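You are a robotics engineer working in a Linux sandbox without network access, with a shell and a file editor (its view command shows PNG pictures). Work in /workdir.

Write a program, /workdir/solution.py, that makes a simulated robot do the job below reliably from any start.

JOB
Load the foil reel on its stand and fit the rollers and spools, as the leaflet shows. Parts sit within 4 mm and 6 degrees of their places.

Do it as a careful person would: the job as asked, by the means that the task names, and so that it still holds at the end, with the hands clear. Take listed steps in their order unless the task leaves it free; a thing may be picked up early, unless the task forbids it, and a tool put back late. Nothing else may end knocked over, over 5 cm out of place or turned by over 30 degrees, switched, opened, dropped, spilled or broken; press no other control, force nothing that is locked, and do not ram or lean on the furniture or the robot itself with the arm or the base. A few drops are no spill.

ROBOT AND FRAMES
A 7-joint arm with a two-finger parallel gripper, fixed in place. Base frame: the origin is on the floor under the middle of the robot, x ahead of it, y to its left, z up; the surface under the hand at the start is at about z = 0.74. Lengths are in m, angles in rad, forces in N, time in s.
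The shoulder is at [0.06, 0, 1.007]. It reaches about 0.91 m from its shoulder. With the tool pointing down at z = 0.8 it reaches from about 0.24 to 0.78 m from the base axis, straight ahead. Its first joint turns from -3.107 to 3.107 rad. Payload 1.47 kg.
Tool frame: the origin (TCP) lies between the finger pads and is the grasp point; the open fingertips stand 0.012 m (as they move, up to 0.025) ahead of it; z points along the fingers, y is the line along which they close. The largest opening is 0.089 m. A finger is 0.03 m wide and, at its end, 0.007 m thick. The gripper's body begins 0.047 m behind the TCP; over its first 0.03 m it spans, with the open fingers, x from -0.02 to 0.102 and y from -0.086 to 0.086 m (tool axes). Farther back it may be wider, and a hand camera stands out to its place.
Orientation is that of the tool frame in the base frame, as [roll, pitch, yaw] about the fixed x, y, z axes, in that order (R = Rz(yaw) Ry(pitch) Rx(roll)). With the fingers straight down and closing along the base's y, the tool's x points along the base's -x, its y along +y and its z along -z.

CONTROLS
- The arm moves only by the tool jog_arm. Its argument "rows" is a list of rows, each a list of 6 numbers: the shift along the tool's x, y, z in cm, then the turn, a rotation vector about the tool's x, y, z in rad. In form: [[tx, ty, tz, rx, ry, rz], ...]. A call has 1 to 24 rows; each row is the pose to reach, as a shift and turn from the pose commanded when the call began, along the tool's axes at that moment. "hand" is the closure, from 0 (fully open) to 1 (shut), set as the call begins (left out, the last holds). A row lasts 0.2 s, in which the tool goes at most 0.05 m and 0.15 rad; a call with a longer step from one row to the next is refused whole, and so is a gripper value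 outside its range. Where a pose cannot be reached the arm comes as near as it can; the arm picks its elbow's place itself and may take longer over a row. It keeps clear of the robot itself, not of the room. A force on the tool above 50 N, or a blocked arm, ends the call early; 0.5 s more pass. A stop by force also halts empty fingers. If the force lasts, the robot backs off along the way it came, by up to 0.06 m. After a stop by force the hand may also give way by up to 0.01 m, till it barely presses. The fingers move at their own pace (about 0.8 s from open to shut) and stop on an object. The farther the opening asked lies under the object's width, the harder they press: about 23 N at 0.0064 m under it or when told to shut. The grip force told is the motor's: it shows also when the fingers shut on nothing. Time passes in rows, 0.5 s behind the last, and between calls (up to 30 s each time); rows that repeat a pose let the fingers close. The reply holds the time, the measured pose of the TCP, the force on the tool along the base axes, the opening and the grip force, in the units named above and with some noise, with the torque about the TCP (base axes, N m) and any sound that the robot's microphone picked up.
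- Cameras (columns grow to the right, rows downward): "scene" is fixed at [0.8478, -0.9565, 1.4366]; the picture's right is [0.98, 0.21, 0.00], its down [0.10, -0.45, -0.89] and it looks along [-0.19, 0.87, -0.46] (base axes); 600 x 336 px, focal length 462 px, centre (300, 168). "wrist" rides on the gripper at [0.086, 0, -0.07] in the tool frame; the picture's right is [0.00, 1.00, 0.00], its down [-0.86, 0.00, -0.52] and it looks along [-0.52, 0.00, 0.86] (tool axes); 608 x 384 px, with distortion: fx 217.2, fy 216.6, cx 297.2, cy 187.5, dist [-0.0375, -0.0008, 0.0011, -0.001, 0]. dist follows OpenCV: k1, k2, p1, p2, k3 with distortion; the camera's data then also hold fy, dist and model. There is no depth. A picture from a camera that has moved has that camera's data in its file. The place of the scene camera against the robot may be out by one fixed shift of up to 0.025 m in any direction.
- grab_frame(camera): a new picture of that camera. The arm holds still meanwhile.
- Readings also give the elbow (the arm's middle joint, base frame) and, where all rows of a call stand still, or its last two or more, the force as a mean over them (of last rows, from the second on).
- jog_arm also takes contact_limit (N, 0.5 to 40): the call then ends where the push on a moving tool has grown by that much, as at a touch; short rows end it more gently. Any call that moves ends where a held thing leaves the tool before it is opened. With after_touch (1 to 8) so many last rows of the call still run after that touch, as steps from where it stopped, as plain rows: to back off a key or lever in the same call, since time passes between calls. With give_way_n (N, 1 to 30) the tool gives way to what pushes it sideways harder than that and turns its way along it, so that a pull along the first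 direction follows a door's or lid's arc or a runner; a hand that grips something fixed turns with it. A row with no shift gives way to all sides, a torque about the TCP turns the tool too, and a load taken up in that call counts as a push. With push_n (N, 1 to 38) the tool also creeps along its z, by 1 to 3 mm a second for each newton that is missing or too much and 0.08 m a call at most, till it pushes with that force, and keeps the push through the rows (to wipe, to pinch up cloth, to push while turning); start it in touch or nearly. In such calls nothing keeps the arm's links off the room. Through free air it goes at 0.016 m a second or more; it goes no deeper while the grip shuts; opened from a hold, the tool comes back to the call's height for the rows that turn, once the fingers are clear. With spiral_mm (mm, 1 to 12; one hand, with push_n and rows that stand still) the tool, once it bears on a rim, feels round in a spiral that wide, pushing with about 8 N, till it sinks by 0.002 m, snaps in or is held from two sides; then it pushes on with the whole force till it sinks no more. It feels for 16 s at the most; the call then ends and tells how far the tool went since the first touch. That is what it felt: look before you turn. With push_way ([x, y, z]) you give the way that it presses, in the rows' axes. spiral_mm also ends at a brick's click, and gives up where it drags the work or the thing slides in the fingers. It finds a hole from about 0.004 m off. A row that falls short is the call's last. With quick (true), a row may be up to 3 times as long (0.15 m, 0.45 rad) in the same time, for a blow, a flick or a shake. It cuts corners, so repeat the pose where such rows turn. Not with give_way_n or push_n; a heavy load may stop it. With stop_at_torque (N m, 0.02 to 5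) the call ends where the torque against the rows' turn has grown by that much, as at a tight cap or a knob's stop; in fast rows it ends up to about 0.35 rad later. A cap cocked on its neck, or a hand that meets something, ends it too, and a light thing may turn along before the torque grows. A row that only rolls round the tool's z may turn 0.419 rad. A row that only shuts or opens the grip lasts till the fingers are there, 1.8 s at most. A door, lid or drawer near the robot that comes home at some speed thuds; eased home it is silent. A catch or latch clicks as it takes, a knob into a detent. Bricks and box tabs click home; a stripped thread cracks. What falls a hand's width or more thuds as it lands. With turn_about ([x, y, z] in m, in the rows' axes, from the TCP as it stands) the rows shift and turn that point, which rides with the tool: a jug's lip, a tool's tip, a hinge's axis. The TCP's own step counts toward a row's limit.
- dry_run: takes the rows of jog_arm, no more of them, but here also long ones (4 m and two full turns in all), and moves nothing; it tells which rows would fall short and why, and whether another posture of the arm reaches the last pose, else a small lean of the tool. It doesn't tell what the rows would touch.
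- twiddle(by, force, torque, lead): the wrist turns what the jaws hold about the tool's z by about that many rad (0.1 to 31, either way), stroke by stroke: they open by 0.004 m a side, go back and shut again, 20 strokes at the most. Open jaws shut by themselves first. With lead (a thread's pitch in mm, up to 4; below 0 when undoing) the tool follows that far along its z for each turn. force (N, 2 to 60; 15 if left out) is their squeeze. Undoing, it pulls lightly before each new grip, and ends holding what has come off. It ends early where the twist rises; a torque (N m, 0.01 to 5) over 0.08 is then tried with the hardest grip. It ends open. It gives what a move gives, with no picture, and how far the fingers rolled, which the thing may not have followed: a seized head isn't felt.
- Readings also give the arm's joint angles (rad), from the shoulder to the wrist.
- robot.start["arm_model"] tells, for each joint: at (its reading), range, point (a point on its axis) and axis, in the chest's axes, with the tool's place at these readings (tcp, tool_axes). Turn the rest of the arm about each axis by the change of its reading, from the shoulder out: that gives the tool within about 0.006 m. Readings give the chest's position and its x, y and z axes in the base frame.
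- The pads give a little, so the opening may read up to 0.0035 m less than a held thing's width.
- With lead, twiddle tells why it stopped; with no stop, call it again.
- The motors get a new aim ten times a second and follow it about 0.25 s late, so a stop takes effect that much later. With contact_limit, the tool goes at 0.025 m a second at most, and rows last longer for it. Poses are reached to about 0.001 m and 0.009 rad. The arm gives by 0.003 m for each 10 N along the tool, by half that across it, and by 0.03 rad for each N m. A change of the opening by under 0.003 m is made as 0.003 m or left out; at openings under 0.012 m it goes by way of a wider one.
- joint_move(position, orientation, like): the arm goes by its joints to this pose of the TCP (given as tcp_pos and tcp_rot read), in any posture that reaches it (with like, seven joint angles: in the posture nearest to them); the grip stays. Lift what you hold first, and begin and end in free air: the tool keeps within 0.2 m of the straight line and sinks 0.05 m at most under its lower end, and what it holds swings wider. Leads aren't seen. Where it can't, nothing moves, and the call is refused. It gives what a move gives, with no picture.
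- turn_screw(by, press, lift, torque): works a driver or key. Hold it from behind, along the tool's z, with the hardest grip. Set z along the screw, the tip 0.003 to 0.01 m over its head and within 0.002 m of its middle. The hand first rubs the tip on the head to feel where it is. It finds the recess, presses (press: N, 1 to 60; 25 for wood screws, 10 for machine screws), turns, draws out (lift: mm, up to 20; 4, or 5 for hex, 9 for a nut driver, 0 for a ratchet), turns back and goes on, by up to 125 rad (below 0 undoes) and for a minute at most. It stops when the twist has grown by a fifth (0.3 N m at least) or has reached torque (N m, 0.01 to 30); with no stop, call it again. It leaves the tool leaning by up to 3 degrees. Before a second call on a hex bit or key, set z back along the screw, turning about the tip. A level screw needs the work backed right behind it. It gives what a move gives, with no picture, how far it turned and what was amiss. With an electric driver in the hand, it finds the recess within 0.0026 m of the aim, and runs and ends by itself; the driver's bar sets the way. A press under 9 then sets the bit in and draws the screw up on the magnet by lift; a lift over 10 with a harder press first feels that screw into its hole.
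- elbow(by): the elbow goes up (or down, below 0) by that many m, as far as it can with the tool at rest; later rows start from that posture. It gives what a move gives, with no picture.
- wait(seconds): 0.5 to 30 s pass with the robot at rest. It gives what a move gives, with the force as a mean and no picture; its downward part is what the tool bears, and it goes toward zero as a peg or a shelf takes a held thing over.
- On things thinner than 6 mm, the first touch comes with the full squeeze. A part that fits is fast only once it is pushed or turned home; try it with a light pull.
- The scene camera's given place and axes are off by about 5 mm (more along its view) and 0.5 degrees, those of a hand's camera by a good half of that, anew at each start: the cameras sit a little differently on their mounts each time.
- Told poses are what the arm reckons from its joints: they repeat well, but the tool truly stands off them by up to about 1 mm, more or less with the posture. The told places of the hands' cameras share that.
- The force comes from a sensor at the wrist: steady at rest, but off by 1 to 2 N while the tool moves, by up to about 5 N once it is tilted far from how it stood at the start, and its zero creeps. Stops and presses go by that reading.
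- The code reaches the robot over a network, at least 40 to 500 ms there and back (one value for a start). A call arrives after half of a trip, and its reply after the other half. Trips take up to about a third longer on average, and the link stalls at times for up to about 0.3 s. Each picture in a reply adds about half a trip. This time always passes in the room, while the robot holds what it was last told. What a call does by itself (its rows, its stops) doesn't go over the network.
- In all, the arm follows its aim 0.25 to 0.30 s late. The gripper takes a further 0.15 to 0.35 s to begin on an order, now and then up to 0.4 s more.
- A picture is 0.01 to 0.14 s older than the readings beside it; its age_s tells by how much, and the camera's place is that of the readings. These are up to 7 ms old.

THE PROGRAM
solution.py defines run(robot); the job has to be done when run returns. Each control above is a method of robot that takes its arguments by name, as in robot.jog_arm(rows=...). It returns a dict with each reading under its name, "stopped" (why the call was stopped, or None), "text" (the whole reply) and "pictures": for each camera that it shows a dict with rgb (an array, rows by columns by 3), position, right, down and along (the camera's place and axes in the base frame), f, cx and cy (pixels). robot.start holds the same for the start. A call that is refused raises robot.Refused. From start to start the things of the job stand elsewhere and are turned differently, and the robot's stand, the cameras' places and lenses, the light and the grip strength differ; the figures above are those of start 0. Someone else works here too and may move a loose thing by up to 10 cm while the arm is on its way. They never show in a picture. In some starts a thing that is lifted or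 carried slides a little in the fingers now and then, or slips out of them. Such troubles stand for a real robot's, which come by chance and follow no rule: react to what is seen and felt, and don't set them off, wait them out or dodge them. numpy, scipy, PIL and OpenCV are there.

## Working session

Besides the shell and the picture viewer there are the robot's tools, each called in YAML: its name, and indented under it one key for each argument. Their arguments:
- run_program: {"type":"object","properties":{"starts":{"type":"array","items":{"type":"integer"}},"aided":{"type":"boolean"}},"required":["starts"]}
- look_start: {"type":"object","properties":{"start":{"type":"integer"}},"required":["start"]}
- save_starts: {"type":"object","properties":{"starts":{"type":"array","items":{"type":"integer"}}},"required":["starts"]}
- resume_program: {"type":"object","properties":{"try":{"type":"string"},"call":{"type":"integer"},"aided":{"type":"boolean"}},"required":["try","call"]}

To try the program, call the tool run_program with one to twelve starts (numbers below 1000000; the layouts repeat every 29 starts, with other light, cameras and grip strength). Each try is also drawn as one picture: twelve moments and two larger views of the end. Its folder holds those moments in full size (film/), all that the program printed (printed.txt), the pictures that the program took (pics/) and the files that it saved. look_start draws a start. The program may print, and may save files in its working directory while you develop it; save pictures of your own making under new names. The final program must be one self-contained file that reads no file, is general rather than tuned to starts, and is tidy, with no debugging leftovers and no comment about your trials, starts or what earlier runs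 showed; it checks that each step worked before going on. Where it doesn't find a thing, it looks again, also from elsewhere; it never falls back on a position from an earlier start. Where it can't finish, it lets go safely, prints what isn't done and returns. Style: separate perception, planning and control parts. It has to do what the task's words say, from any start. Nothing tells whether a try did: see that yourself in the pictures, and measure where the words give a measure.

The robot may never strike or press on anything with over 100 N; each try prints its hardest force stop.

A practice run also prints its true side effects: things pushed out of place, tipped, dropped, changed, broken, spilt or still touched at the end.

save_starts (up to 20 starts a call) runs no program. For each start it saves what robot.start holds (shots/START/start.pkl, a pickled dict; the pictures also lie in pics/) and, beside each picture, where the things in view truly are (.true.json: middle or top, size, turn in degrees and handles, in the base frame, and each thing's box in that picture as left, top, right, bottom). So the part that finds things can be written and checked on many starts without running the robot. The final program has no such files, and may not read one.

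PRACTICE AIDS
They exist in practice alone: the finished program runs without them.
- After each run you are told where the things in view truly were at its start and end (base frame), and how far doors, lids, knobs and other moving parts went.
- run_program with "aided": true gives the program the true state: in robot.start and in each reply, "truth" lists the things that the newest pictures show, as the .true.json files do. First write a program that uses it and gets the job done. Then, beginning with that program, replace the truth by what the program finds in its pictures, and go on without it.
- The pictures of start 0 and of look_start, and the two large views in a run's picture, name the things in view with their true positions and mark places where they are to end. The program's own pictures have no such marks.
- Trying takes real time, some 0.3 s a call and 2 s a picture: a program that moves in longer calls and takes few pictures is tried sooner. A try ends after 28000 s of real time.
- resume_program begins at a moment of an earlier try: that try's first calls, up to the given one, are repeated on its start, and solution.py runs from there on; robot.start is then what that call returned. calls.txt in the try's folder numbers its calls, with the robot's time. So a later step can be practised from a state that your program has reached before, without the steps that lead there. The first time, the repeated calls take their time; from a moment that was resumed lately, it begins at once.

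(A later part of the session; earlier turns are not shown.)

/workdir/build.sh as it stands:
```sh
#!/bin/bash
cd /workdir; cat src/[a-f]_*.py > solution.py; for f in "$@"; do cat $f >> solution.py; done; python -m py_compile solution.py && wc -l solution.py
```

```bash
cd /workdir; sed -n 1,400p src/d_planning.py
```

```text
# =============================================================================
# Planning
# =============================================================================

class Kinematics:
    """The arm's joints, from the robot's own description; poses are in the base frame."""

    LOW = np.array([-2.9, -1.0, -0.1, 0.45, -2.9, -1.2, -2.93])
    HIGH = np.array([2.9, 1.9, 0.1, 3.06, 2.9, 2.85, 2.93])
    MOVING = [0, 1, 3, 4, 5, 6]  # the third joint stays at zero, which keeps the elbow up

    def __init__(self, start):
        model = start["arm_model"]
        chest = pose(np.array(start["chest axes"], float).T, 1000 * np.array(start["chest position"]))
        self.at = np.array(model["at"])
        self.points = apply(chest, 1000 * np.array(model["point"]))
        self.axes = unit(np.array(model["axis"]) @ chest[:3, :3].T)
        self.tool = tool_pose(start)
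        self.shoulder = self.points[1]
        self.camera = invert(self.tool) @ View(start["pictures"]["wrist"]).told

    def forward(self, joints):
        """Tool poses, and a point on and the direction of each joint's axis, for rows of joint angles."""
        T = np.tile(np.eye(4), (len(joints), 1, 1))
        points, axes = [], []
        for point, axis, angle in zip(self.points, self.axes, (joints - self.at).T):
            points.append(T[:, :3, :3] @ point + T[:, :3, 3])
            axes.append(T[:, :3, :3] @ axis)
            cross = np.cross(np.eye(3), axis)
            R = np.eye(3) + np.sin(angle)[:, None, None] * cross + (1 - np.cos(angle))[:, None, None] * (cross @ cross)
            T[:, :3, 3] += np.einsum("nij,nj->ni", T[:, :3, :3], point - R @ point)
            T[:, :3, :3] = T[:, :3, :3] @ R
        return T @ self.tool, np.stack(points, 1), np.stack(axes, 1)

    def track(self, goals, seeds, rounds=16):
        """The joint angles near the seeds that reach the goals, and what each posture costs."""
        joints = np.array(seeds, float)
        joints[:, 2] = 0
        reached = np.zeros(len(joints), bool)
        for _ in range(rounds):
            todo = np.flatnonzero(~reached)
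            if not len(todo):
                break
            T, points, axes = self.forward(joints[todo])
            twist = Rotation.from_matrix(goals[todo, :3, :3] @ T[:, :3, :3].transpose(0, 2, 1)).as_rotvec()
            error = np.hstack([(goals[todo, :3, 3] - T[:, :3, 3]) / 300, twist])
            J = np.concatenate([np.cross(axes, T[:, None, :3, 3] - points) / 300, axes], 2)[:, self.MOVING]
            step = (J @ np.linalg.solve(J.transpose(0, 2, 1) @ J + 2e-4 * np.eye(6), error[..., None]))[..., 0]
            step *= 0.6 / np.maximum(np.abs(step).max(1, keepdims=True), 0.6)
            joints[np.ix_(todo, self.MOVING)] += step
            joints[:, 3] = np.maximum(joints[:, 3], self.LOW[3] - 0.03)
            reached[todo] = np.abs(error).max(1) < 1e-3
        margins = np.minimum(joints - self.LOW, self.HIGH - joints)[:, self.MOVING]
        straightness = np.maximum(0.55 - np.abs(joints[:, 5]), 0)  # a straight wrist cannot turn every way
        cost = (6 * np.sum(np.maximum(0.35 - margins, 0) ** 2, 1) + 8 * straightness ** 2
                + 0.05 * joints[:, 4] ** 2 + 0.2 * (joints[:, 5] < 0))
        return joints, np.where(reached & (margins.min(1) > 0), cost, np.inf)

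    def solve_with_wrist(self, goals, bend):
        wrist = goals[:, :3, 3] - 230 * goals[:, :3, 2] - self.shoulder
        heading = np.arctan2(wrist[:, 1], wrist[:, 0])
        outward = np.column_stack([np.cos(heading), np.sin(heading), 0 * heading])
        pointing = goals[:, :3, 2]
        ahead, aside = np.sum(pointing * outward, 1), np.cross(outward, pointing)[:, 2]
        elbow = np.interp(np.linalg.norm(wrist, axis=1), [250, 450, 600, 700], [2.7, 2.0, 1.3, 0.8])
        dip = np.interp(elbow, [0.8, 2.7], [0.3, 1.2])
        seeds = np.column_stack([
            heading, dip + np.pi / 2 - elbow, 0 * heading, elbow,
            np.arctan2(bend * aside, bend * (-np.cos(dip) * pointing[:, 2] - np.sin(dip) * ahead)),
            bend * np.arccos(np.clip(np.cos(dip) * ahead - np.sin(dip) * pointing[:, 2], -0.9, 0.95)), 0 * heading])
        turned = self.forward(seeds)[0][:, :3, :3].transpose(0, 2, 1) @ goals[:, :3, :3]
        seeds[:, 6] = np.arctan2(turned[:, 1, 0] - turned[:, 0, 1], turned[:, 0, 0] + turned[:, 1, 1])
        joints, _ = self.track(goals, seeds)
        joints[:, [4, 6]] = (joints[:, [4, 6]] + np.pi) % (2 * np.pi) - np.pi
        return self.track(goals, joints, 1)

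    def solve(self, goals):
        """An easy posture for each goal, and its cost (infinite where there is none)."""
        goals = np.array(goals)
        joints, cost = self.solve_with_wrist(goals, 1)
        poor = np.flatnonzero((cost > 0.5) & (joints[:, 5] < 1.3) & (joints[:, 3] > self.LOW[3]))
        if len(poor):
            other, price = self.solve_with_wrist(goals[poor], -1)
            better = price < cost[poor]
            joints[poor[better]], cost[poor[better]] = other[better], price[better]
        return joints, cost

    def links(self, joints):
        """Centres and radii of balls that cover the wrist and the forearm."""
        T, points, axes = self.forward(joints)
        balls = [(T[:, :3, 3] - back * T[:, :3, 2], 50) for back in (175, 215, 255)]
        balls += [(points[:, 4] - back * axes[:, 4], 55) for back in (70, 150, 230, 310)]
        balls += [(points[:, 4], 72), (points[:, 3], 75)]
        return np.stack([centre for centre, _ in balls], 1), np.array([radius for _, radius in balls])


class Room:
    """How far the points of the work space are from the nearest of some solids, kept on a grid."""

    CORNER, STEP, SHAPE = np.array([-600.0, -270.0, -22.0]), 2.5, np.array([500, 264, 128])
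    RANGE, GRAIN = 25.0, 0.2

    def __init__(self, solids, base=None):
        self.grid = np.full(self.SHAPE, self.RANGE / self.GRAIN, np.int8) if base is None else base.grid.copy()
        self.bulky = [solid for solid in solids if solid.reach > 18] + ([] if base is None else base.bulky)
        self.slack = 0.0
        for solid in solids:
            low, high = (np.clip(np.ceil((corner - self.CORNER) / self.STEP), 0, self.SHAPE).astype(int)
                         for corner in (solid.corners.min(0) - self.RANGE, solid.corners.max(0) + self.RANGE))
            for x in range(low[0], high[0], 16):
                cells = np.s_[x:min(x + 16, high[0]), low[1]:high[1], low[2]:high[2]]
                distance = solid.distance(self.CORNER + self.STEP * np.moveaxis(np.mgrid[cells], 0, -1))
                self.grid[cells] = np.minimum(self.grid[cells], np.round(np.maximum(distance, -9) / self.GRAIN))

    def eased(self, slack):
        """The same room with every gap taken to be wider, for moves that may graze things."""
        room = copy.copy(self)
        room.slack = slack
        return room

    def gaps(self, cloud, poses):
        """The least distance of the cloud from the solids, at each of the poses."""
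        poses = np.array(poses)
        turns = (poses[:, :3, :3] / self.STEP).astype(np.float32)
        cells = turns @ cloud.T.astype(np.float32) + ((poses[:, :3, 3] - self.CORNER) / self.STEP)[..., None].astype(np.float32)
        cells = np.clip(cells, 0, (self.SHAPE - 1).astype(np.float32)[:, None])
        index = (cells + 0.5).astype(np.int32)
        distance = self.grid[index[:, 0], index[:, 1], index[:, 2]].astype(np.float32)
        least = distance.min(1, keepdims=True)
        close = (distance < least + 2 / self.GRAIN) & (np.abs(least * self.GRAIN - 4) < 6)
        distance[close] = ndimage.map_coordinates(self.grid, cells.transpose(1, 0, 2)[:, close], np.float32, order=1)
        return distance.min(1) * self.GRAIN + self.slack

    def ball_gap(self, centres, radii):
        return min((solid.distance(centres) - radii).min() for solid in self.bulky)


class Grasp:
    """A way to hold a part: its pose in the tool frame and the opening at which the pads touch it.

    top is the way in the tool frame that had best point up, for a part heavy enough to swing round between the pads.
    In a makeshift grasp the part may turn as the pads close, so it only serves to move the part to a better place.
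    """

    def __init__(self, hold, width, cost=0.0, top=(0, 0, 0), makeshift=False):
        self.hold, self.width, self.cost, self.top, self.makeshift = hold, width, cost, top, makeshift


def on_pad(points, tip, margin):
    """The share of the points (tool x and z) that lie on the pad by at least the margin."""
    return np.mean((np.abs(points[:, 0]) < PAD_HALF - margin) & (points[:, 2] < tip - margin)
                   & (points[:, 2] > tip - PAD_LENGTH + margin))


def round_grasps(kind):
    """Grasps across a round stretch, with the tool leaning along the part's axis by various angles."""
    grasps = []
    for (low, high, radius), lean in itertools.product(kind.sections, range(-180, 180, 15)):
        tip, turned = tip_ahead(2 * radius), turn(rad(lean) * Y)
        stretch = np.linspace(max(low, (low + high) / 2 - 18), min(high, (low + high) / 2 + 18), 13)
        for across, deep in itertools.product((-13, -11, -7, 0, 7, 11, 13), (2.5, 4, 6.5, 10, 15, 21)):
            hold = shift(across, 0, tip - deep) @ turned @ shift(0, 0, -(low + high) / 2)
            line = apply(hold, stretch[:, None] * Z)
            shares = [on_pad(line, tip, margin) for margin in (0, 2, 4, 6)]
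            if shares[0] < 0.65:
                continue
            ends = on_pad(line[[0, -1]], tip, 1) if kind is SPOOL else 1  # only its flanges touch the pads
            lever = abs(apply(hold, kind.balance * Z)[0])
            cost = 3 * (1 - np.mean(shares)) + 1.5 * (1 - ends) + 0.3 * abs(np.sin(2 * rad(lean)))
            cost += lever * (0.04 if kind is ROLLER else 0.01)
            grasps.append(Grasp(hold, 2 * radius, cost + 0.005 * abs(deep - 12)))
    return grasps


def wall_grasps(kind):
    """Grasps of the reel by its wall, with one corner of a pad in the core and the tool askew so as to pass the shaft.

    The pads are tilted till that corner bears on the core too, and so the reel cannot droop.
    """
    grasps = []
    for (skew, deep, cost), camera, inner in itertools.product(
            ((40, 19, 0.2), (45, 19, 0), (50, 18, 1)), (-1, 1), (-1, 1)):
        a = rad(skew)
        half_chord = deep / np.sin(2 * a)
        corner = deep * np.tan(a) - half_chord
        level = np.sqrt(kind.bore ** 2 - half_chord ** 2)
        tilt = np.arcsin((np.sqrt(kind.bore ** 2 - corner ** 2) - level) / deep)
        width = (kind.radius - level) * np.cos(tilt)
        pointing = np.array([np.sin(a) * camera, 0, -np.cos(a)])
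        tip = np.array([camera * (corner + PAD_HALF * np.cos(a)), width / 2, PAD_HALF * np.sin(a) - deep])
        hold = invert(shift(0, level, kind.half_length) @ turn(tilt * X)
                      @ frame(tip - tip_ahead(width) * pointing, pointing, -camera * inner * np.cross(Y, pointing)))
        grasps.append(Grasp(hold, width, cost, hold[:3, 1]))
    return grasps


@functools.lru_cache(maxsize=None)
def grasps_of(kind):
    """The usual grasps of a kind, in which no more of the hand than the pads comes near it, best first."""
    grasps = wall_grasps(kind) if kind is REEL else round_grasps(kind)
    gaps = [kind.solid(grasp.hold).distance(hand_cloud(grasp.width + 6)).min() for grasp in grasps]
    for grasp, gap in zip(grasps, gaps):
        grasp.cost += 0.4 * max(2.5 - gap, 0)
    return sorted((grasp for grasp, gap in zip(grasps, gaps) if gap > 1.4), key=lambda grasp: grasp.cost)


def pinch(points):
    """How the pads meet a thing, from its points as seen from the fingertips: (middle, width, cost); None if they would lose it.

    The thing should not taper off towards the pads' edges, and the pads should touch it across from each other.
    """
    inset = np.minimum(PAD_HALF - np.abs(points[:, 0]), PAD_LENGTH / 2 - np.abs(points[:, 2] + PAD_LENGTH / 2))
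    if inset.max() < 3:
        return None
    between_pads = points[inset > 0]
    low, high = between_pads[:, 1].min(), between_pads[:, 1].max()
    tapers = [(high - low - np.ptp(points[inset > margin, 1])) / (2 * margin) if inset.max() > margin else 1
              for margin in (1.5, 3, 4.5, 6)]
    touches = [between_pads[np.abs(between_pads[:, 1] - side) < 0.15][:, ::2] for side in (low, high)]
    skew = np.linalg.norm(touches[0][:, None] - touches[1], axis=-1).min() / max(high - low, 1)
    if np.mean(tapers[:2]) > 0.8 or skew > 0.5 or not 4 < high - low < MAX_OPENING - 12:
        return None
    return (low + high) / 2, high - low, 1 + 4 * np.mean(np.minimum(tapers, 1)) + 4 * skew + 0.02 * (high - low)


class Move:
    """A tool pose with its posture; where a part is taken or left, also the opening to come with and the part's path."""

    def __init__(self, tool, joints, cost=0.0):
        self.tool, self.joints, self.cost = tool, joints, cost
        self.gape = self.carry = None


class Load:
    """What travels with the tool: points on it, how low it may swing, and the grasp if a part is held."""

    def __init__(self, cloud, floor, grasp=None):
        self.cloud, self.floor, self.grasp = cloud, floor, grasp
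        self.top = np.array(grasp.top if grasp else (0, 0, 0), float)

    def peril(self, tools):
        """What it costs to carry the part at these tool poses: more high up, and near the table's edge or the leaflet."""
        if self.grasp is None:
            return np.zeros(tools.shape[:-2])
        _, y, z = np.moveaxis((tools @ self.grasp.hold)[..., :3, 3], -1, 0)
        return z + np.maximum(-10 - y, 0) + 0.7 * np.maximum(y - 110, 0)


class HoleHunt:
    """Where a hole may be, across the way into it, given the spots at which the part has met its rim."""

    def __init__(self, centre, way, sight):
        axes = frame([0, 0, 0], way, sight)[:3, :2]  # a view places a thing worst along its line of sight
        steps = np.array(list(itertools.product(np.arange(-4, 4.1, 0.25), np.arange(-2.5, 2.6, 0.25))))
        self.spots = centre + steps @ axes.T
        self.odds = (1 + np.sum((steps / [1.3, 0.7]) ** 2, 1) / 3) ** -2.5

    def after_miss(self, spot):
        """The likeliest spot, now that this one has failed."""
        self.odds *= 1 - 0.92 * np.exp(-(np.linalg.norm(self.spots - spot, axis=1) / 0.85) ** 4)
        return self.spots[self.odds.argmax()]


class Planner:
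    """Chooses grasps, postures and paths, in the board frame, from what the scene holds."""

    STAND_OFF, LIFT, FREE = 42.0, 25.0, 18.0
    BENT = 0.25  # the wrist's angle from which the tool's pose tells its joints apart
    EASY = 5.0  # the cost up to which a plan has room for the usual errors
    UP = [shift(LIFT * Z)]
    TAKING, LEAVING = (16, 11, 7, 4), (9, 6, 4)  # by how much the jaws may be wider than the part

    def __init__(self, kinematics, scene):
        self.kinematics, self.scene = kinematics, scene
        self.fixtures = Room([s for s in STAND + HOLDERS if s.reach > 3] + CRADLES + KEEP_OUT + [BOARD, TABLE])
        self.last_room = [], self.fixtures
        self.shunned = []  # tool poses at which a part could not be taken or left

    def shun(self, move):
        self.shunned.append(move.tool)

    def room(self, without=None):
        """The fixtures with all the parts whose places are known, but one."""
        parts = [part for part in self.scene.parts if part.pose is not None and part is not without]
        state = [(part.kind, part.pose.tobytes()) for part in parts]
        if state != self.last_room[0]:
            self.last_room = state, Room([part.solid() for part in parts], self.fixtures)
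        return self.last_room[1]

    def in_base(self, poses):
        return self.scene.board @ np.array(poses)

    def arm_gap(self, room, joints):
        centres, radii = self.kinematics.links(np.array(joints))
        from_column = np.linalg.norm((centres[:, :3] - self.kinematics.shoulder)[..., :2], axis=-1).min() - 150
        return min(room.ball_gap(apply(invert(self.scene.board), centres), radii), from_column)

    def follow(self, poses, joints):
        """The postures along the poses, starting from joints; None where the arm cannot follow."""
        path, cost = self.kinematics.track(self.in_base(poses), np.tile(joints, (len(poses), 1)))
        return path if np.isfinite(cost).all() and np.abs(np.diff(path, axis=0)).max() < 0.3 else None

    def near(self, move, corner):
        """The move that lies off another by corner."""
        tool = corner @ move.tool
        return Move(tool, self.kinematics.track(self.in_base([tool]), [move.joints])[0][0])

    @staticmethod
    def path(tool, corners):
        """Tool poses along straight legs, through the corners given as moves away from tool."""
        poses = [tool]
        for corner in corners:
            start, end = poses[-1], corner @ tool
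            count = int(np.linalg.norm((end - start)[:3, 3]) / 8) + 1
            poses += [between(start, end, (k + 1) / count) for k in range(count)]
        return poses

    # ----- taking and leaving parts

    @staticmethod
    def both_ways(at, reversible):
        return [at, at @ turn(np.pi * X)] if reversible else [at]

    @staticmethod
    def spins(poses):
        """The poses turned all round their z axes, one of each with its x axis as far up as it goes."""
        return np.array([at @ turn(roll * Z) for at in poses for roll in
                         np.arctan2(at[2, 1], at[2, 0]) * (abs(at[2, 2]) < 0.95) + rad(np.arange(0, 360, 10))])

    @staticmethod
    def squeeze_cost(gap):
        return np.where(gap > 0.8, 0.05 * np.maximum(6 - gap, 0) ** 2, np.inf)

    def options(self, grasps, spins, room):
        """For each grasp, the tool poses on the spins that are free and in reach, cheapest first."""
        if not grasps:
            return []
        tools = spins[None] @ np.array([invert(grasp.hold) for grasp in grasps])[:, None]
        up = tools[..., 2, :]
        tops = np.array([[grasp.top] for grasp in grasps])
        heel = np.sum(tops * (tops - up[..., :3]), -1)
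        cost = 0.5 * (1 + up[..., 2]) + 0.3 * np.abs(up[..., 1]) + np.maximum(-up[..., 0], 0) + 6 * heel
        cost[(up[..., 2] > 0.2) | (up[..., 3] - 47 * up[..., 2] - 40 * np.abs(up[..., 1]) < TABLE_Z)] = np.inf
        failures = sum(np.abs((tools - tool) * [1, 1, 1, 0.02]).max((-2, -1)) < 0.3 for tool in self.shunned)
        cost += np.where(failures < 3, 1.5 * failures, np.inf)
        tight = np.zeros(cost.shape)
        for k, grasp in enumerate(grasps):
            hopeful = np.isfinite(cost[k])
            if hopeful.any():
                tight[k, hopeful] = self.squeeze_cost(room.gaps(hand_cloud(grasp.width + 4)[::3], tools[k, hopeful]))
        hopeful = np.isfinite(cost + tight)
        joints = np.zeros(cost.shape + (7,))
        if hopeful.any():
            joints[hopeful], strain = self.kinematics.solve(self.in_base(tools[hopeful]))
            cost[hopeful] += strain
            cost += 3 * np.any(tops, -1) * (joints[..., 5] < 0)  # to flip the wrist would turn the part over
        return [[(cost[g, k] + tight[g, k], Move(tools[g, k], joints[g, k], cost[g, k]))
                 for k in np.argsort(cost[g] + tight[g]) if np.isfinite(cost[g, k] + tight[g, k])]
                for g in range(len(grasps))]

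    def vet(self, move, grasp, kind, room, carry, spares):
        """What it costs in tight spots to come with open jaws to a part's pose and to carry it along carry."""
        back, carried = self.path(move.tool, [shift(-self.STAND_OFF * move.tool[:3, 2])]), self.path(move.tool, carry)
        least = room.gaps(hand_cloud(grasp.width), carried).min()
        solid = kind.solid(grasp.hold)
        best = np.inf
        for spare in spares if least > 0.8 else ():
            gape = min(grasp.width + spare, MAX_OPENING)
            own = min(solid.distance(hand_cloud(gape) - way * Z).min() for way in (0, 8, 16, 28)) + room.slack
            cost = (self.squeeze_cost(min(least, room.gaps(hand_cloud(gape), back).min()))
                    + self.squeeze_cost(own + 6 - min(spares[0] / 2, 5)))
            if own > 1 and cost < best:
                best, move.gape, move.carry = float(cost), gape, carry
        if np.isfinite(best):
            paths = [self.follow(poses, move.joints) for poses in (back, carried)]
            if any(path is None for path in paths) or self.arm_gap(room, np.vstack(paths)) < 8 - 2 * room.slack:
                return np.inf
            if not any(self.exits(Move(back[-1], paths[0][-1]), Load(hand_cloud(move.gape), TABLE_Z), room.eased(0))):
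                return np.inf
        return best

    def cheapest(self, options, ceiling, *terms):
        best = None
        for hope, move in options:
            if hope >= ceiling - 0.05:
                break
            move.cost += self.vet(move, *terms)
            if move.cost < ceiling:
                best, ceiling = move, move.cost
        return best

    @staticmethod
    def after(take, options):
        """The options with the cost of the swing from the take added."""
        swings = [0.06 * np.abs(move.joints - take.joints).max() + 0.4 * (move.joints[5] * take.joints[5] < 0) for _, move in options]
        return sorted(((hope + swing, Move(move.tool, move.joints, move.cost + swing))
                       for (hope, move), swing in zip(options, swings)), key=lambda option: option[0])
```

```bash
cd /workdir; sed -n 400,700p src/d_planning.py
```

```text
    def transfer(self, part, grasps, source, lift, goals, carry, room):
        """The best of the grasps to take the part from source to one of the goals: (grasp, take, leave).

        lift and carry lead from the source and from the goal into free air.
        """
        sources, goals = self.spins(self.both_ways(source, part.kind is REEL)), self.spins(goals)
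        best, ceiling, patience = None, np.inf, 4
        for first in range(0, len(grasps), 30):
            batch = grasps[first:first + 30]
            patience -= best is not None
            if batch[0].cost > ceiling - 0.2 or patience == 0:
                break
            pairs = [(g, t) for g, t in zip(batch, self.options(batch, sources, room)) if t]
            leaves = self.options([g for g, _ in pairs], goals, room)
            hopes = [(g.cost + t[0][0] + s[0][0], g, t, s) for (g, t), s in zip(pairs, leaves) if s]
            for hope, grasp, takes, leaves in sorted(hopes, key=lambda entry: entry[0]):
                if hope > ceiling - 0.1:
                    break
                left = ceiling - grasp.cost
                take = self.cheapest(takes, left - leaves[0][0], grasp, part.kind, room, lift, self.TAKING)
                leave = take and self.cheapest(self.after(take, leaves), left - take.cost, grasp, part.kind, room, carry, self.LEAVING)
                if leave:
                    best, ceiling = (grasp, take, leave), grasp.cost + take.cost + leave.cost
        return best

    def lift(self, part, room):
        """The short straight move that best frees the part from what it lies on or under."""
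        if part.engaged:
            return [shift((part.errors(part.pose)[0] - part.run) * part.way)]
        ways = [Z] + [unit(way) for way in itertools.product((-1, 0, 1), (-1, 0, 1), (1, 0.15)) if any(way[:2])]
        cloud = apply(part.pose, part.kind.cloud)
        gaps = np.array([room.gaps(cloud, [shift(length * way) for length in np.linspace(0, self.LIFT, 6)]) for way in ways])
        merit = 3 * np.minimum(gaps - gaps[:, :1], 0).min(1) + np.minimum(gaps[:, -1], 5) + 5 * np.array(ways)[:, 2]
        return [shift(self.LIFT * ways[merit.argmax()])]

    def plan(self, part, source=None):
        """How to take the part from where it is straight to its seat; None if no grasp does both."""
        room = self.room(part)
        if source is not None:
            lift = self.UP
        else:
            source, lift = part.pose, [part.home_from(part.pose)] if part.engaged else self.lift(part, room)
        return self.transfer(part, grasps_of(part.kind), source, lift,
                             self.both_ways(part.goal, part.kind.reversible), part.lead_in, room)

    def leaving(self, part, grasp, goals, carry, like=None):
        """How to leave a part, held as it is, at one of the goals, preferably with the tool much as in like."""
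        room = self.room(part).eased(2.6 if part.kind is REEL else 1.4)
        if like is not None:
            at = like.tool @ grasp.hold
            goal = max(goals, key=lambda goal: goal[:3, 2] @ at[:3, 2])
            lean, moves = max(angle_between(goal[:3, 2], at[:3, 2]), 1e-6), []
            for askew in (0, 1, 2) if part.kind is REEL else (0,):  # its core has some degrees of play on the cone
                axis = goal[:3, 2] + min(rad(askew) / lean, 1) * (at - goal)[:3, 2]
                move = self.near(like, frame(goal[:3, 3], axis, at[:3, 0]) @ invert(at))
                move.gape, move.carry = like.gape, carry
                if is_close(move.tool, like.tool, 2, 3):
                    return move
                moves.append((0.3 * askew + self.vet(move, grasp, part.kind, room, carry, self.LEAVING), move))
            cost, move = min(moves, key=lambda entry: entry[0])
            if np.isfinite(cost):
                return move
        options = self.options([grasp], self.spins(goals), room)[0]
        return self.cheapest(options, np.inf, grasp, part.kind, room, carry, self.LEAVING)

    def free_spots(self, part, near):
        """A few spots on the board that have room for the part and are easy to reach, best first."""
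        foot = apply(invert(self.scene.board), self.kinematics.shoulder)
        spots = np.array([(x, y, 0.0) for x in range(-380, 381, 20) for y in range(-120, 121, 20)])
        others = [s for s in self.scene.solids(part) if s.reach > 3]
        clear = np.min([solid.distance(spots + 5 * Z) for solid in others], 0) - part.kind.body.reach
        merit = np.minimum(clear, 55) - 0.15 * np.abs(np.linalg.norm((spots - foot)[:, :2], axis=1) - 560)
        merit -= 0.02 * np.linalg.norm(spots - near, axis=1)
        chosen = []
        for k in np.argsort(-merit):
            if clear[k] > -15 and len(chosen) < 3 and all(np.linalg.norm(spots[k] - spot) > 70 for spot in chosen):
                chosen.append(spots[k])
        return chosen

    def over_free_spot(self, part, tool, joints):
        """A move that takes the tool, turned as it is, to well above a free spot."""
        spots = self.free_spots(part, tool[:3, 3]) or [tool[:3, 3]]
        return self.near(Move(tool, joints), shift(spots[0] + (2 * part.kind.body.reach + 40) * Z - tool[:3, 3]))

    def resting_places(self, part, near):
        """Lists of poses in which the part could be set down: its cradle if that is free, then lists at one free spot each."""
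        def is_free(place, solids):
            return all(np.min(solid.distance(apply(place, kind.cloud))) > 6 for solid in solids)

        kind, others = part.kind, self.scene.solids(part)
        lists = [[shift(spot + height * Z) @ turn(yaw * Z) @ turn(rad(tilt) * Y)
                  for yaw in (rad(np.arange(0, 360, 45)) if tilt % 180 else [0])]
                 for (tilt, height), spot in itertools.product(kind.rests[:3 if kind is CONE else 2], self.free_spots(part, near))]
        lists = [[place for place in places if is_free(place, others)] for places in lists]
        if kind in (CONE, REEL, ROLLER) and is_free(part.cradle, [solid for solid in others if solid not in CRADLES]):
            lists.insert(0, [part.cradle])
        return [places for places in lists if places]

    def deepest_pinch(self, part, points, tips, room):
        """The pinch that has the fingertips as far under the given pose as there is room for; None if there is none."""
        for drop in range(int(min(10, tips[2, 3] - TABLE_Z)), -3, -1):
            lowered = shift(-drop * Z) @ tips
            met = pinch(apply(invert(lowered), points))
            if met:
                middle, width, cost = met
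                tool = lowered @ shift(0, middle, -tip_ahead(width))
                if room.gaps(hand_cloud(width + 6), [tool])[0] > 1.1:
                    return Grasp(invert(tool) @ self.spins([part.pose])[0], width, cost, makeshift=True)
        return None

    def pinches(self, part):
        """Makeshift grasps for a part that lies out of the way of the usual ones.

        The pads' corners are tried on it from all sides, then round the best of those poses.
        """
        room, chance, count = self.room(part), np.random.default_rng(len(self.shunned)), 8000
        points = apply(part.pose, part.kind.body.surface(max(0.8, part.kind.radius / 12)))
        angles = np.column_stack([chance.normal(180, 25, count), chance.uniform(110, 195, count), chance.uniform(0, 360, count)])
        trials = [pose(R, spot + PAD_HALF * R[:, 0]) for R, spot in
                  zip(Rotation.from_euler("zyz", angles, degrees=True).as_matrix(), chance.choice(points, count))]
        found = []
        for most in (1000, 300, 300, 300):
            strains = self.kinematics.solve(self.in_base(trials) @ shift(0, 0, -tip_ahead(2 * part.kind.radius)))[1]
            for k in np.flatnonzero(np.isfinite(strains))[:most]:
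                grasp = self.deepest_pinch(part, points, trials[k], room)
                if grasp:
                    found.append((grasp.cost + strains[k], grasp, trials[k]))
            if not found:
                break
            found.sort(key=lambda entry: entry[0])
            trials = [tips @ nudge(chance.normal(0, spreads_of(1, 5))) for _ in range(60) for _, _, tips in found[:12]]
        return [grasp for _, grasp, _ in found[:200]]

    def relocation(self, part, grasps):
        """How to take the part by one of the grasps and set it down where an easy straight plan exists; None if there is no way."""
        kind, room = part.kind, self.room(part)
        lift = self.lift(part, room)
        options = zip(grasps, self.options(grasps, self.spins(self.both_ways(part.pose, kind is REEL)), room))
        options = sorted(((grasp, takes) for grasp, takes in options if takes), key=lambda pair: pair[0].cost + pair[1][0][0])
        usable = (grasp for grasp, takes in options if self.cheapest(takes[:6], np.inf, grasp, kind, room, lift, self.TAKING))
        grasps = sorted(itertools.islice(usable, 90), key=lambda grasp: grasp.cost)
        plans = []
        for places in self.resting_places(part, part.pose[:3, 3]) if grasps else ():
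            places = [place for place in places if np.abs(place - part.pose)[:3, 3].max() > 15 or place[:3, 2] @ part.pose[:3, 2] < 0.9]
            for _ in range(4):
                goals = [goal for place in places for goal in self.both_ways(place, kind.reversible)]
                plan = goals and self.transfer(part, grasps, part.pose, lift, goals, self.UP, room)
                if not plan:
                    break
                at = plan[2].tool @ plan[0].hold
                onward = self.plan(part, at)
                if onward:
                    plans.append((sum(step.cost for step in plan + onward), plan))
                    if sum(step.cost for step in onward) < self.EASY:
                        return min(plans, key=lambda entry: entry[0])[1]
                places = [place for place in places if place[:3, 2] @ at[:3, 2] < 0.99
                          and (place[:3, 2] @ at[:3, 2] > -0.99 or not kind.reversible)]
        return min(plans, key=lambda entry: entry[0])[1] if plans else None

    # ----- looking and travelling

    def sights(self, part):
        """Sights (target, azimuth, dip, distance) of the whole part, slantwise to its axis, the most open ones first."""
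        target, distance = part.pose[:3, 3], 130 + 1.5 * part.kind.body.reach
        outward = unit(target - apply(invert(self.scene.board), self.kinematics.shoulder))
        points, hiders = apply(part.pose, part.kind.cloud[::3]), self.scene.solids(part) + [BOARD]

        def merit(way):
            hidden = np.any([solid.hides(target - distance * heading(*way), points) for solid in hiders], 0)
            return 0.15 * heading(*way) @ outward - 0.002 * way[1] - hidden.mean()

        axis = np.degrees(np.arctan2(part.pose[1, 2], part.pose[0, 2]))
        ways = [max((azimuth, 55), (azimuth, 75), key=merit) for azimuth in axis + np.arange(45, 360, 90)]
        return [(target, azimuth, dip, distance) for azimuth, dip in sorted(ways, key=merit, reverse=True)]

    def lookout(self, target, azimuth, dip, distance, joints, cloud):
        """A pose from which the hand's camera sees the target from about that far, looking about that way."""
        aim, room = frame(target, heading(azimuth, dip)), self.room()
        views = [(aim @ turn(rad(off) * np.array([np.cos(side), np.sin(side), 0])) @ turn(roll * Z)
                  @ shift(0, 0, -distance * far) @ turn(-rad(10) * X), 0.04 * off + 2 * (far - 1))
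                 for off in (0, 15, 30) for side in rad(np.arange(0, 360 if off else 1, 60))
                 for roll in rad(np.arange(0, 360, 20)) for far in (1, 1.2, 1.5)]
        tools = np.array([camera for camera, _ in views]) @ invert(self.kinematics.camera)
        postures, cost = self.kinematics.solve(self.in_base(tools))
        cost += [price for _, price in views] + 0.7 * (1 + tools[:, 2, 2]) + 0.1 * np.abs(postures - joints).max(1)
        for k in np.argsort(cost)[:np.isfinite(cost).sum()]:
            if room.gaps(cloud[::3], tools[[k]])[0] > self.FREE + 2 and self.arm_gap(room, postures[[k]]) > 25:
                return Move(tools[k], postures[k])
        return None

    def floors(self, held):
        """How low the hand may swing: clear of loose parts wherever they may be, else of the missing ones, else at all."""
        loose = [part for part in self.scene.parts if part is not held and not part.seated]
        missing = [part for part in loose if part.pose is None]
        return sorted({max([2 * part.kind.radius + 15 for part in parts], default=TABLE_Z)
                       for parts in ([] if held else loose, missing, [])}, reverse=True)

    def is_straight_run(self, tool, joints, goal, cloud):
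        """Whether the tool may go straight from where it is to a goal close by."""
        if is_close(tool, goal.tool, 6, 5):
            return True
        if not is_close(tool, goal.tool, 150, 25):
            return False
        poses = self.path(tool, [goal.tool @ invert(tool)])
        gaps = self.room().gaps(cloud, poses)
        return gaps.min() > min(gaps[0] - 0.5, gaps[-1] - 0.5, 3) and self.follow(poses, joints) is not None

    def exits(self, move, load, room):
        """Yields the ways straight out into free air from a move, as (cost, the move at their end)."""
        gap = room.gaps(load.cloud, [move.tool])[0]
        headroom = apply(move.tool, load.cloud)[:, 2].min() - load.floor
        if gap > self.FREE and headroom > 0:
            yield 0, move
        others = [unit(way) for way in itertools.product((-1, 0, 1), (-1, 0, 1), (0, 1)) if any(way[:2])]
        for rank, way in enumerate([Z, -move.tool[:3, 2]] + others):
            poses = [shift(length * way) @ move.tool for length in range(0, 211, 7)]
            gaps = room.gaps(load.cloud[::2], poses)
            joints, cost = self.kinematics.track(self.in_base(poses), np.tile(move.joints, (len(poses), 1)))
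            jumps = np.abs(np.diff(joints, axis=0, prepend=joints[:1])).max(1)
            sound = np.cumprod((gaps > min(gap - 0.5, 6)) & np.isfinite(cost) & (jumps < 0.25))
            for k in (2, 4, 7, 11, 16, 22, 30):
                if sound[k] and gaps[k] > self.FREE and headroom + 7 * k * way[2] > 0:
                    yield 7 * k + 15 * min(rank, 2), Move(poses[k], joints[k])

    @staticmethod
    def sweep(corners):
        """Closely spaced postures from each corner to the next."""
        return np.vstack([np.linspace(a, b, int(np.abs(b - a).max() / 0.025) + 2) for a, b in zip(corners, corners[1:])])

    def swing_is_free(self, corners, load, room):
        """Whether the arm may go by its joints through these postures."""
        joints = self.sweep(corners)
        tools = invert(self.scene.board) @ self.kinematics.forward(joints)[0]
        upright = tools[:, 2, :3] @ load.top
        return (tools[:, 2, 3].min() > TABLE_Z and tools[:, 2, 2].max() < 0.4 and upright.min() > upright[[0, -1]].min() - 0.25
                and (tools[:, 2, :3] @ load.cloud[::4].T + tools[:, 2, 3:]).min() > load.floor - 8
                and all(room.gaps(load.cloud[::4], tools[k::5]).min() > self.FREE - 4 for k in range(min(5, len(tools))))
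                and self.arm_gap(room, joints[::2]) > 10)

    def route(self, start, goal, load, room):
        """A way from start to goal: (end of the straight way out, postures to swing through, start of the way in)."""
        pairs = [(a + b + 0.5 * max(a, b), out, entry)
                 for (a, out), (b, entry) in itertools.product(self.exits(start, load, room), self.exits(goal, load, room))]
        if not pairs:
            return None
        pairs.sort(key=lambda pair: pair[0])
        chance, direct, bent = np.random.default_rng(0), min(len(pairs), 100), 3000
        pairs = pairs[:direct] + [pairs[int(len(pairs) * share ** 3)] for share in chance.random(bent)]
        outs, entries = (np.array([pair[k].joints for pair in pairs]) for k in (1, 2))
        spreads = np.r_[np.zeros(direct), np.maximum(0.7 * chance.random(bent) ** 1.5 - 0.03, 0)]
        bends = spreads[:, None] * (chance.normal(size=outs.shape) * [0.7, 1, 0, 1, 1, 1, 0.5] - [0, 0.3, 0, 0, 0, 0, 0])
        vias = outs + chance.uniform(0.25, 0.75, (len(outs), 1)) * (entries - outs) + bends
        probes = np.hstack([a + share * (b - a) for a, b in ((outs, vias), (entries, vias)) for share in (0.2, 0.5, 0.8)] + [vias])
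        tools = (invert(self.scene.board) @ self.kinematics.forward(probes.reshape(-1, 7))[0]).reshape(len(vias), -1, 4, 4)
        cost = [pair[0] for pair in pairs] + 30 * (spreads > 0) + 250 * np.linalg.norm(bends, axis=1)
        perils, at_ends = load.peril(tools), load.peril(np.array([start.tool, goal.tool]))
        cost += 4 * np.maximum(perils.max(1), at_ends.max()) + 2 * perils.mean(1)
        sound = np.all((vias > self.kinematics.LOW + 0.05) & (vias < self.kinematics.HIGH - 0.05), 1)
        order = [k for k in np.argsort(cost) if not spreads[k] or (sound[k] and abs(vias[k, 5]) > self.BENT)]
        for batch in np.array_split(order, 20):
            gaps = room.gaps(load.cloud[::12], np.vstack(tools[batch])).reshape(len(batch), -1).min(1)
            for k in batch[gaps > self.FREE - 4]:
                corners = [outs[k], vias[k], entries[k]] if spreads[k] else [outs[k], entries[k]]
                if self.swing_is_free(corners, load, room):
                    return pairs[k][1], corners, pairs[k][2]
        return None

    def legs(self, corners, most):
        """A swing cut into runs of postures in which no joint turns by much more than most; none ends with a straight wrist."""
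        runs = []
        for start, end in zip(corners, corners[1:]):
            postures = self.sweep([start, end])
            stops = np.union1d(np.flatnonzero(np.abs(postures[:, 5]) > self.BENT), [0, len(postures) - 1])
            count = int(np.max(np.abs(end - start) / most)) + 1
            cuts = [stops[np.abs(stops - k).argmin()] for k in np.linspace(0, len(postures) - 1, count + 1)]
            runs += [postures[a:b + 1] for a, b in zip(cuts, cuts[1:]) if b > a]
        return runs
```

```bash
cd /workdir; cat dev.py; echo ------; cat drop.py; cat resume.txt; ./build.sh dev.py
```

```text
# ---- development hooks (not part of the final program)
import pickle as _pk, time as _tm
np.set_printoptions(precision=2, suppress=True, linewidth=200)
_N = [0]
import builtins as _bi
def print(*a, flush=False, **k):
    with open("log.txt", "a") as f: _bi.print(*a, file=f, **k)
    if a and isinstance(a[0], str) and a[0][:1] not in " -=": _bi.print(*a, **k)
def _six(T): return np.r_[T[:3, 3], np.degrees(turn_vector(T))]
def note(what, **kw):
    print("   ", what, *(f"{k}={_six(v) if getattr(v,'shape',0)==(4,4) else np.round(v,2) if isinstance(v,(float,np.ndarray)) else v}" for k, v in kw.items()), flush=True)
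def _wrap(cls, name, after):
    old = getattr(cls, name)
    def new(self, *a, **k):
        t = _tm.process_time(); r = old(self, *a, **k); after(self, r, _tm.process_time() - t, *a, **k); return r
    setattr(cls, name, new)
def _view(self, opening=None):
    picture = self.robot.grab_frame(camera="wrist")["pictures"]["wrist"]
    _N[0] += 1; op = self.opening if opening is None else opening
    _pk.dump((picture, self.tool, op), open(f"v{_N[0]:03d}.pkl", "wb")); print(f"  view {_N[0]} t={self.reading['time']:.0f}")
    return View(picture, self.tool, op)
Arm.view = _view
def _stop(self, r, t, *a, **k):
    if self.reading["stopped"]: print("    STOP", self.reading["stopped"][:70], self.reading["ft_force"])
_wrap(Arm, "jog", _stop)
def _sw(self, r, t, goal, joints):
    _stop(self, r, t)
    if np.abs(self.joints - joints).max() > 0.1 or np.abs(self.tool - goal).max() > 2.5: print("    swing", joints, self.joints, _six(invert(goal) @ self.tool))
_wrap(Arm, "swing", _sw)
_wrap(Arm, "trace", lambda s, r, t, poses: print("    trace", r, len(poses), s.joints, _six(invert(poses[-1]) @ s.tool), "zmax", poses[:, 2, 3].max().round() - 752))
_wrap(Arm, "set_opening", lambda s, r, t, o: print(f"    opening {o:.1f} -> {s.opening:.1f} F={s.reading['grasp_force']}"))
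_wrap(Scene, "calibrate", lambda s, r, t, v: (note("calibrate", agree=r, mount=s.mount, board=s.board, white=s.white), _pk.dump((s.board, s.mount, s.white), open("cal.pkl", "wb"))))
_wrap(Scene, "register", lambda s, r, t, *a: note("register", d=invert(r.tool) @ invert(s.board) @ r.told_tool))
def _p(T): return None if T is None else np.r_[T[:3, 3], T[:3, 2]]
_wrap(Scene, "check", lambda s, r, t, part, g, *a: note("check " + part.kind.name, at=_p(r), d=None if r is None else r[:3, 3] - g[:3, 3], agree=_A[0]))
_wrap(Scene, "search", lambda s, r, t, part, *a: note("search " + part.kind.name, at=_p(r), t=t))
_wrap(Scene, "settle", lambda s, r, t, part, at, v: len(v) > 1 and _M[0] and note("settle", at=_p(r[0]), merit=r[1]))
_M = [False]; _ms = Scene.measure
def _measure(s, *a):
    _M[0] = True; r = _ms(s, *a); _M[0] = False; return r
Scene.measure = _measure
_wrap(Scene, "fit_held", lambda s, r, t, part, hold, v: note("held", d=None if r is None else np.r_[r[:3, 3] - hold[:3, 3], np.degrees(np.cross(hold[:3, 2], r[:3, 2]))], agree=_A[0], t=t))
_A = [0.0]; _fp = fit_part
def fit_part(*a, **k):
    r = _fp(*a, **k); _A[0] = r[1]; return r
def _plan(s, r, t, part, *a):
    if a and not isinstance(a[0], list): return
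    print(f"== {part.kind.name} {t:.1f}s", "NONE" if r is None else f"G{r[0].cost:.1f} w{r[0].width:.1f}{'M' if r[0].makeshift else ''} {_p(r[0].hold)} take z{r[1].tool[:3,2]} x{r[1].tool[:3,0]} c{r[1].cost:.1f} leave z{r[2].tool[:3,2]} x{r[2].tool[:3,0]} c{r[2].cost:.1f}", flush=True)
_wrap(Planner, "plan", _plan); _wrap(Planner, "relocation", _plan)
_wrap(Hand, "pick", lambda s, r, t, *a: note("gripped", opening=s.arm.opening, force=np.array(s.arm.reading["ft_force"]), q=s.arm.joints))
_wrap(Planner, "route", lambda s, r, t, a, b, load, room: (r is None or t > 2) and note("route", found=r is not None, floor=load.floor, t=t))
_wrap(Job, "confirm", lambda s, r, t, p: note("confirm", errors=None if p.pose is None else np.array(p.errors(p.pose)), seated=p.seated))
_wrap(Job, "inspect", lambda s, r, t: [note("final " + p.kind.name, errors=None if p.pose is None else np.array(p.errors(p.pose))) for p in s.scene.parts])

class _Count:
    def __init__(self, robot, n=0): self._r, self.n, self.start, self.Refused = robot, n, robot.start, robot.Refused
    def __getattr__(self, name):
        f = getattr(self._r, name)
        def call(**k):
            self.n += 1
            try: return f(**k)
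            except self.Refused as e: print("    REFUSED", name, str(e)[:200], np.round(k.get("like", 0), 2)); raise
        return call
def _dump(job):
    s = job.scene
    _pk.dump(dict(board=s.board, mount=s.mount, white=s.white, now=job.hand.board, kin=job.planner.kinematics.__dict__, n=job.robot.n, views=_N[0],
                  parts=[{k: v for k, v in p.__dict__.items() if k != "kind"} for p in s.parts]), open(f"state{job.robot.n:03d}.pkl", "wb"))
def _restore(robot, path):
    d = _pk.load(open(path, "rb")); old = Kinematics.__init__
    Kinematics.__init__ = lambda self, start: self.__dict__.update(d["kin"])
    job = Job(_Count(robot, d["n"])); Kinematics.__init__ = old; s = job.scene
    s.board, s.mount, s.white, job.hand.board, _N[0] = d["board"], d["mount"], d["white"], d["now"], d["views"]
    for p, q in zip(s.parts, d["parts"]): p.__dict__.update({k: q[k] for k in q if k in ("pose", "lost_at")})
    _pk.dump((s.board, s.mount, s.white), open("cal.pkl", "wb"))
    job.survey = lambda: None
    return job
_fit = Job.attempt
_T = {}
class _Abort(Exception): pass
def _fit2(self, part):
    _T.setdefault(id(part), self.hand.arm.reading['time'])
    if self.hand.arm.reading['time'] - _T[id(part)] > 900: raise _Abort
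    print(f"-- call {self.robot.n} t={self.hand.arm.reading['time']:.0f}: {part.kind.name}", flush=True); _dump(self); return _fit(self, part)
Job.attempt = _fit2
def _job(robot):
    if robot.start["time"] > 1: return _restore(robot, open("/workdir/resume.txt").read().strip())
    return Job(_Count(robot))
def run(robot):
    try: _job(robot).run()
    except _Abort: print("DEV ABORT")
------


# ---- development hook: lets each part fall once on its way, to practise the recovery
import os as _os
_R = np.random.default_rng(int(_os.getcwd().split("start")[-1]) if "start" in _os.getcwd() else 0)
_H, _BUDGET = [None], {}
_oinit = Hand.__init__
def _hinit(self, *a): _oinit(self, *a); _H[0] = self
Hand.__init__ = _hinit
_ojog = Arm.jog
_SPAN = {CORK: 420, CONE: 600, REEL: 800, COLLAR: 420, PIN: 450, ROLLER: 420, SPOOL: 480}
def _djog(self, poses, **options):
    part = _H[0].part
    if part is None or "hand" in options: return _ojog(self, poses, **options)
    left = _BUDGET.setdefault(id(part), _R.uniform(15, _SPAN[part.kind]) if part.kind is CORK or _R.random() < 0.55 else np.inf)
    way = np.cumsum(np.linalg.norm(np.diff(np.array([self.tool] + list(poses))[:, :3, 3], axis=0), axis=1))
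    if way[-1] < left:
        _BUDGET[id(part)] -= way[-1]; return _ojog(self, poses, **options)
    _BUDGET[id(part)] = np.inf
    _ojog(self, poses[:int(np.searchsorted(way, left)) + 1], **options)
    print("    FORCED DROP", part.kind.name, _p(_H[0].tool @ _H[0].grasp.hold))
    self.set_opening(min(_H[0].grasp.width + 8, 89)); self.pause(); self.reading = dict(self.reading, opening=0.0)
    return False
Arm.jog = _djog
_opause = Arm.pause
def _dpause(self):
    fake = self.reading["opening"] == 0.0 and _H[0].part is not None
    _opause(self)
    if fake: self.reading = dict(self.reading, opening=0.0)
Arm.pause = _dpause
/workdir/runs/025_start153/state305.pkl
2372 solution.py
```

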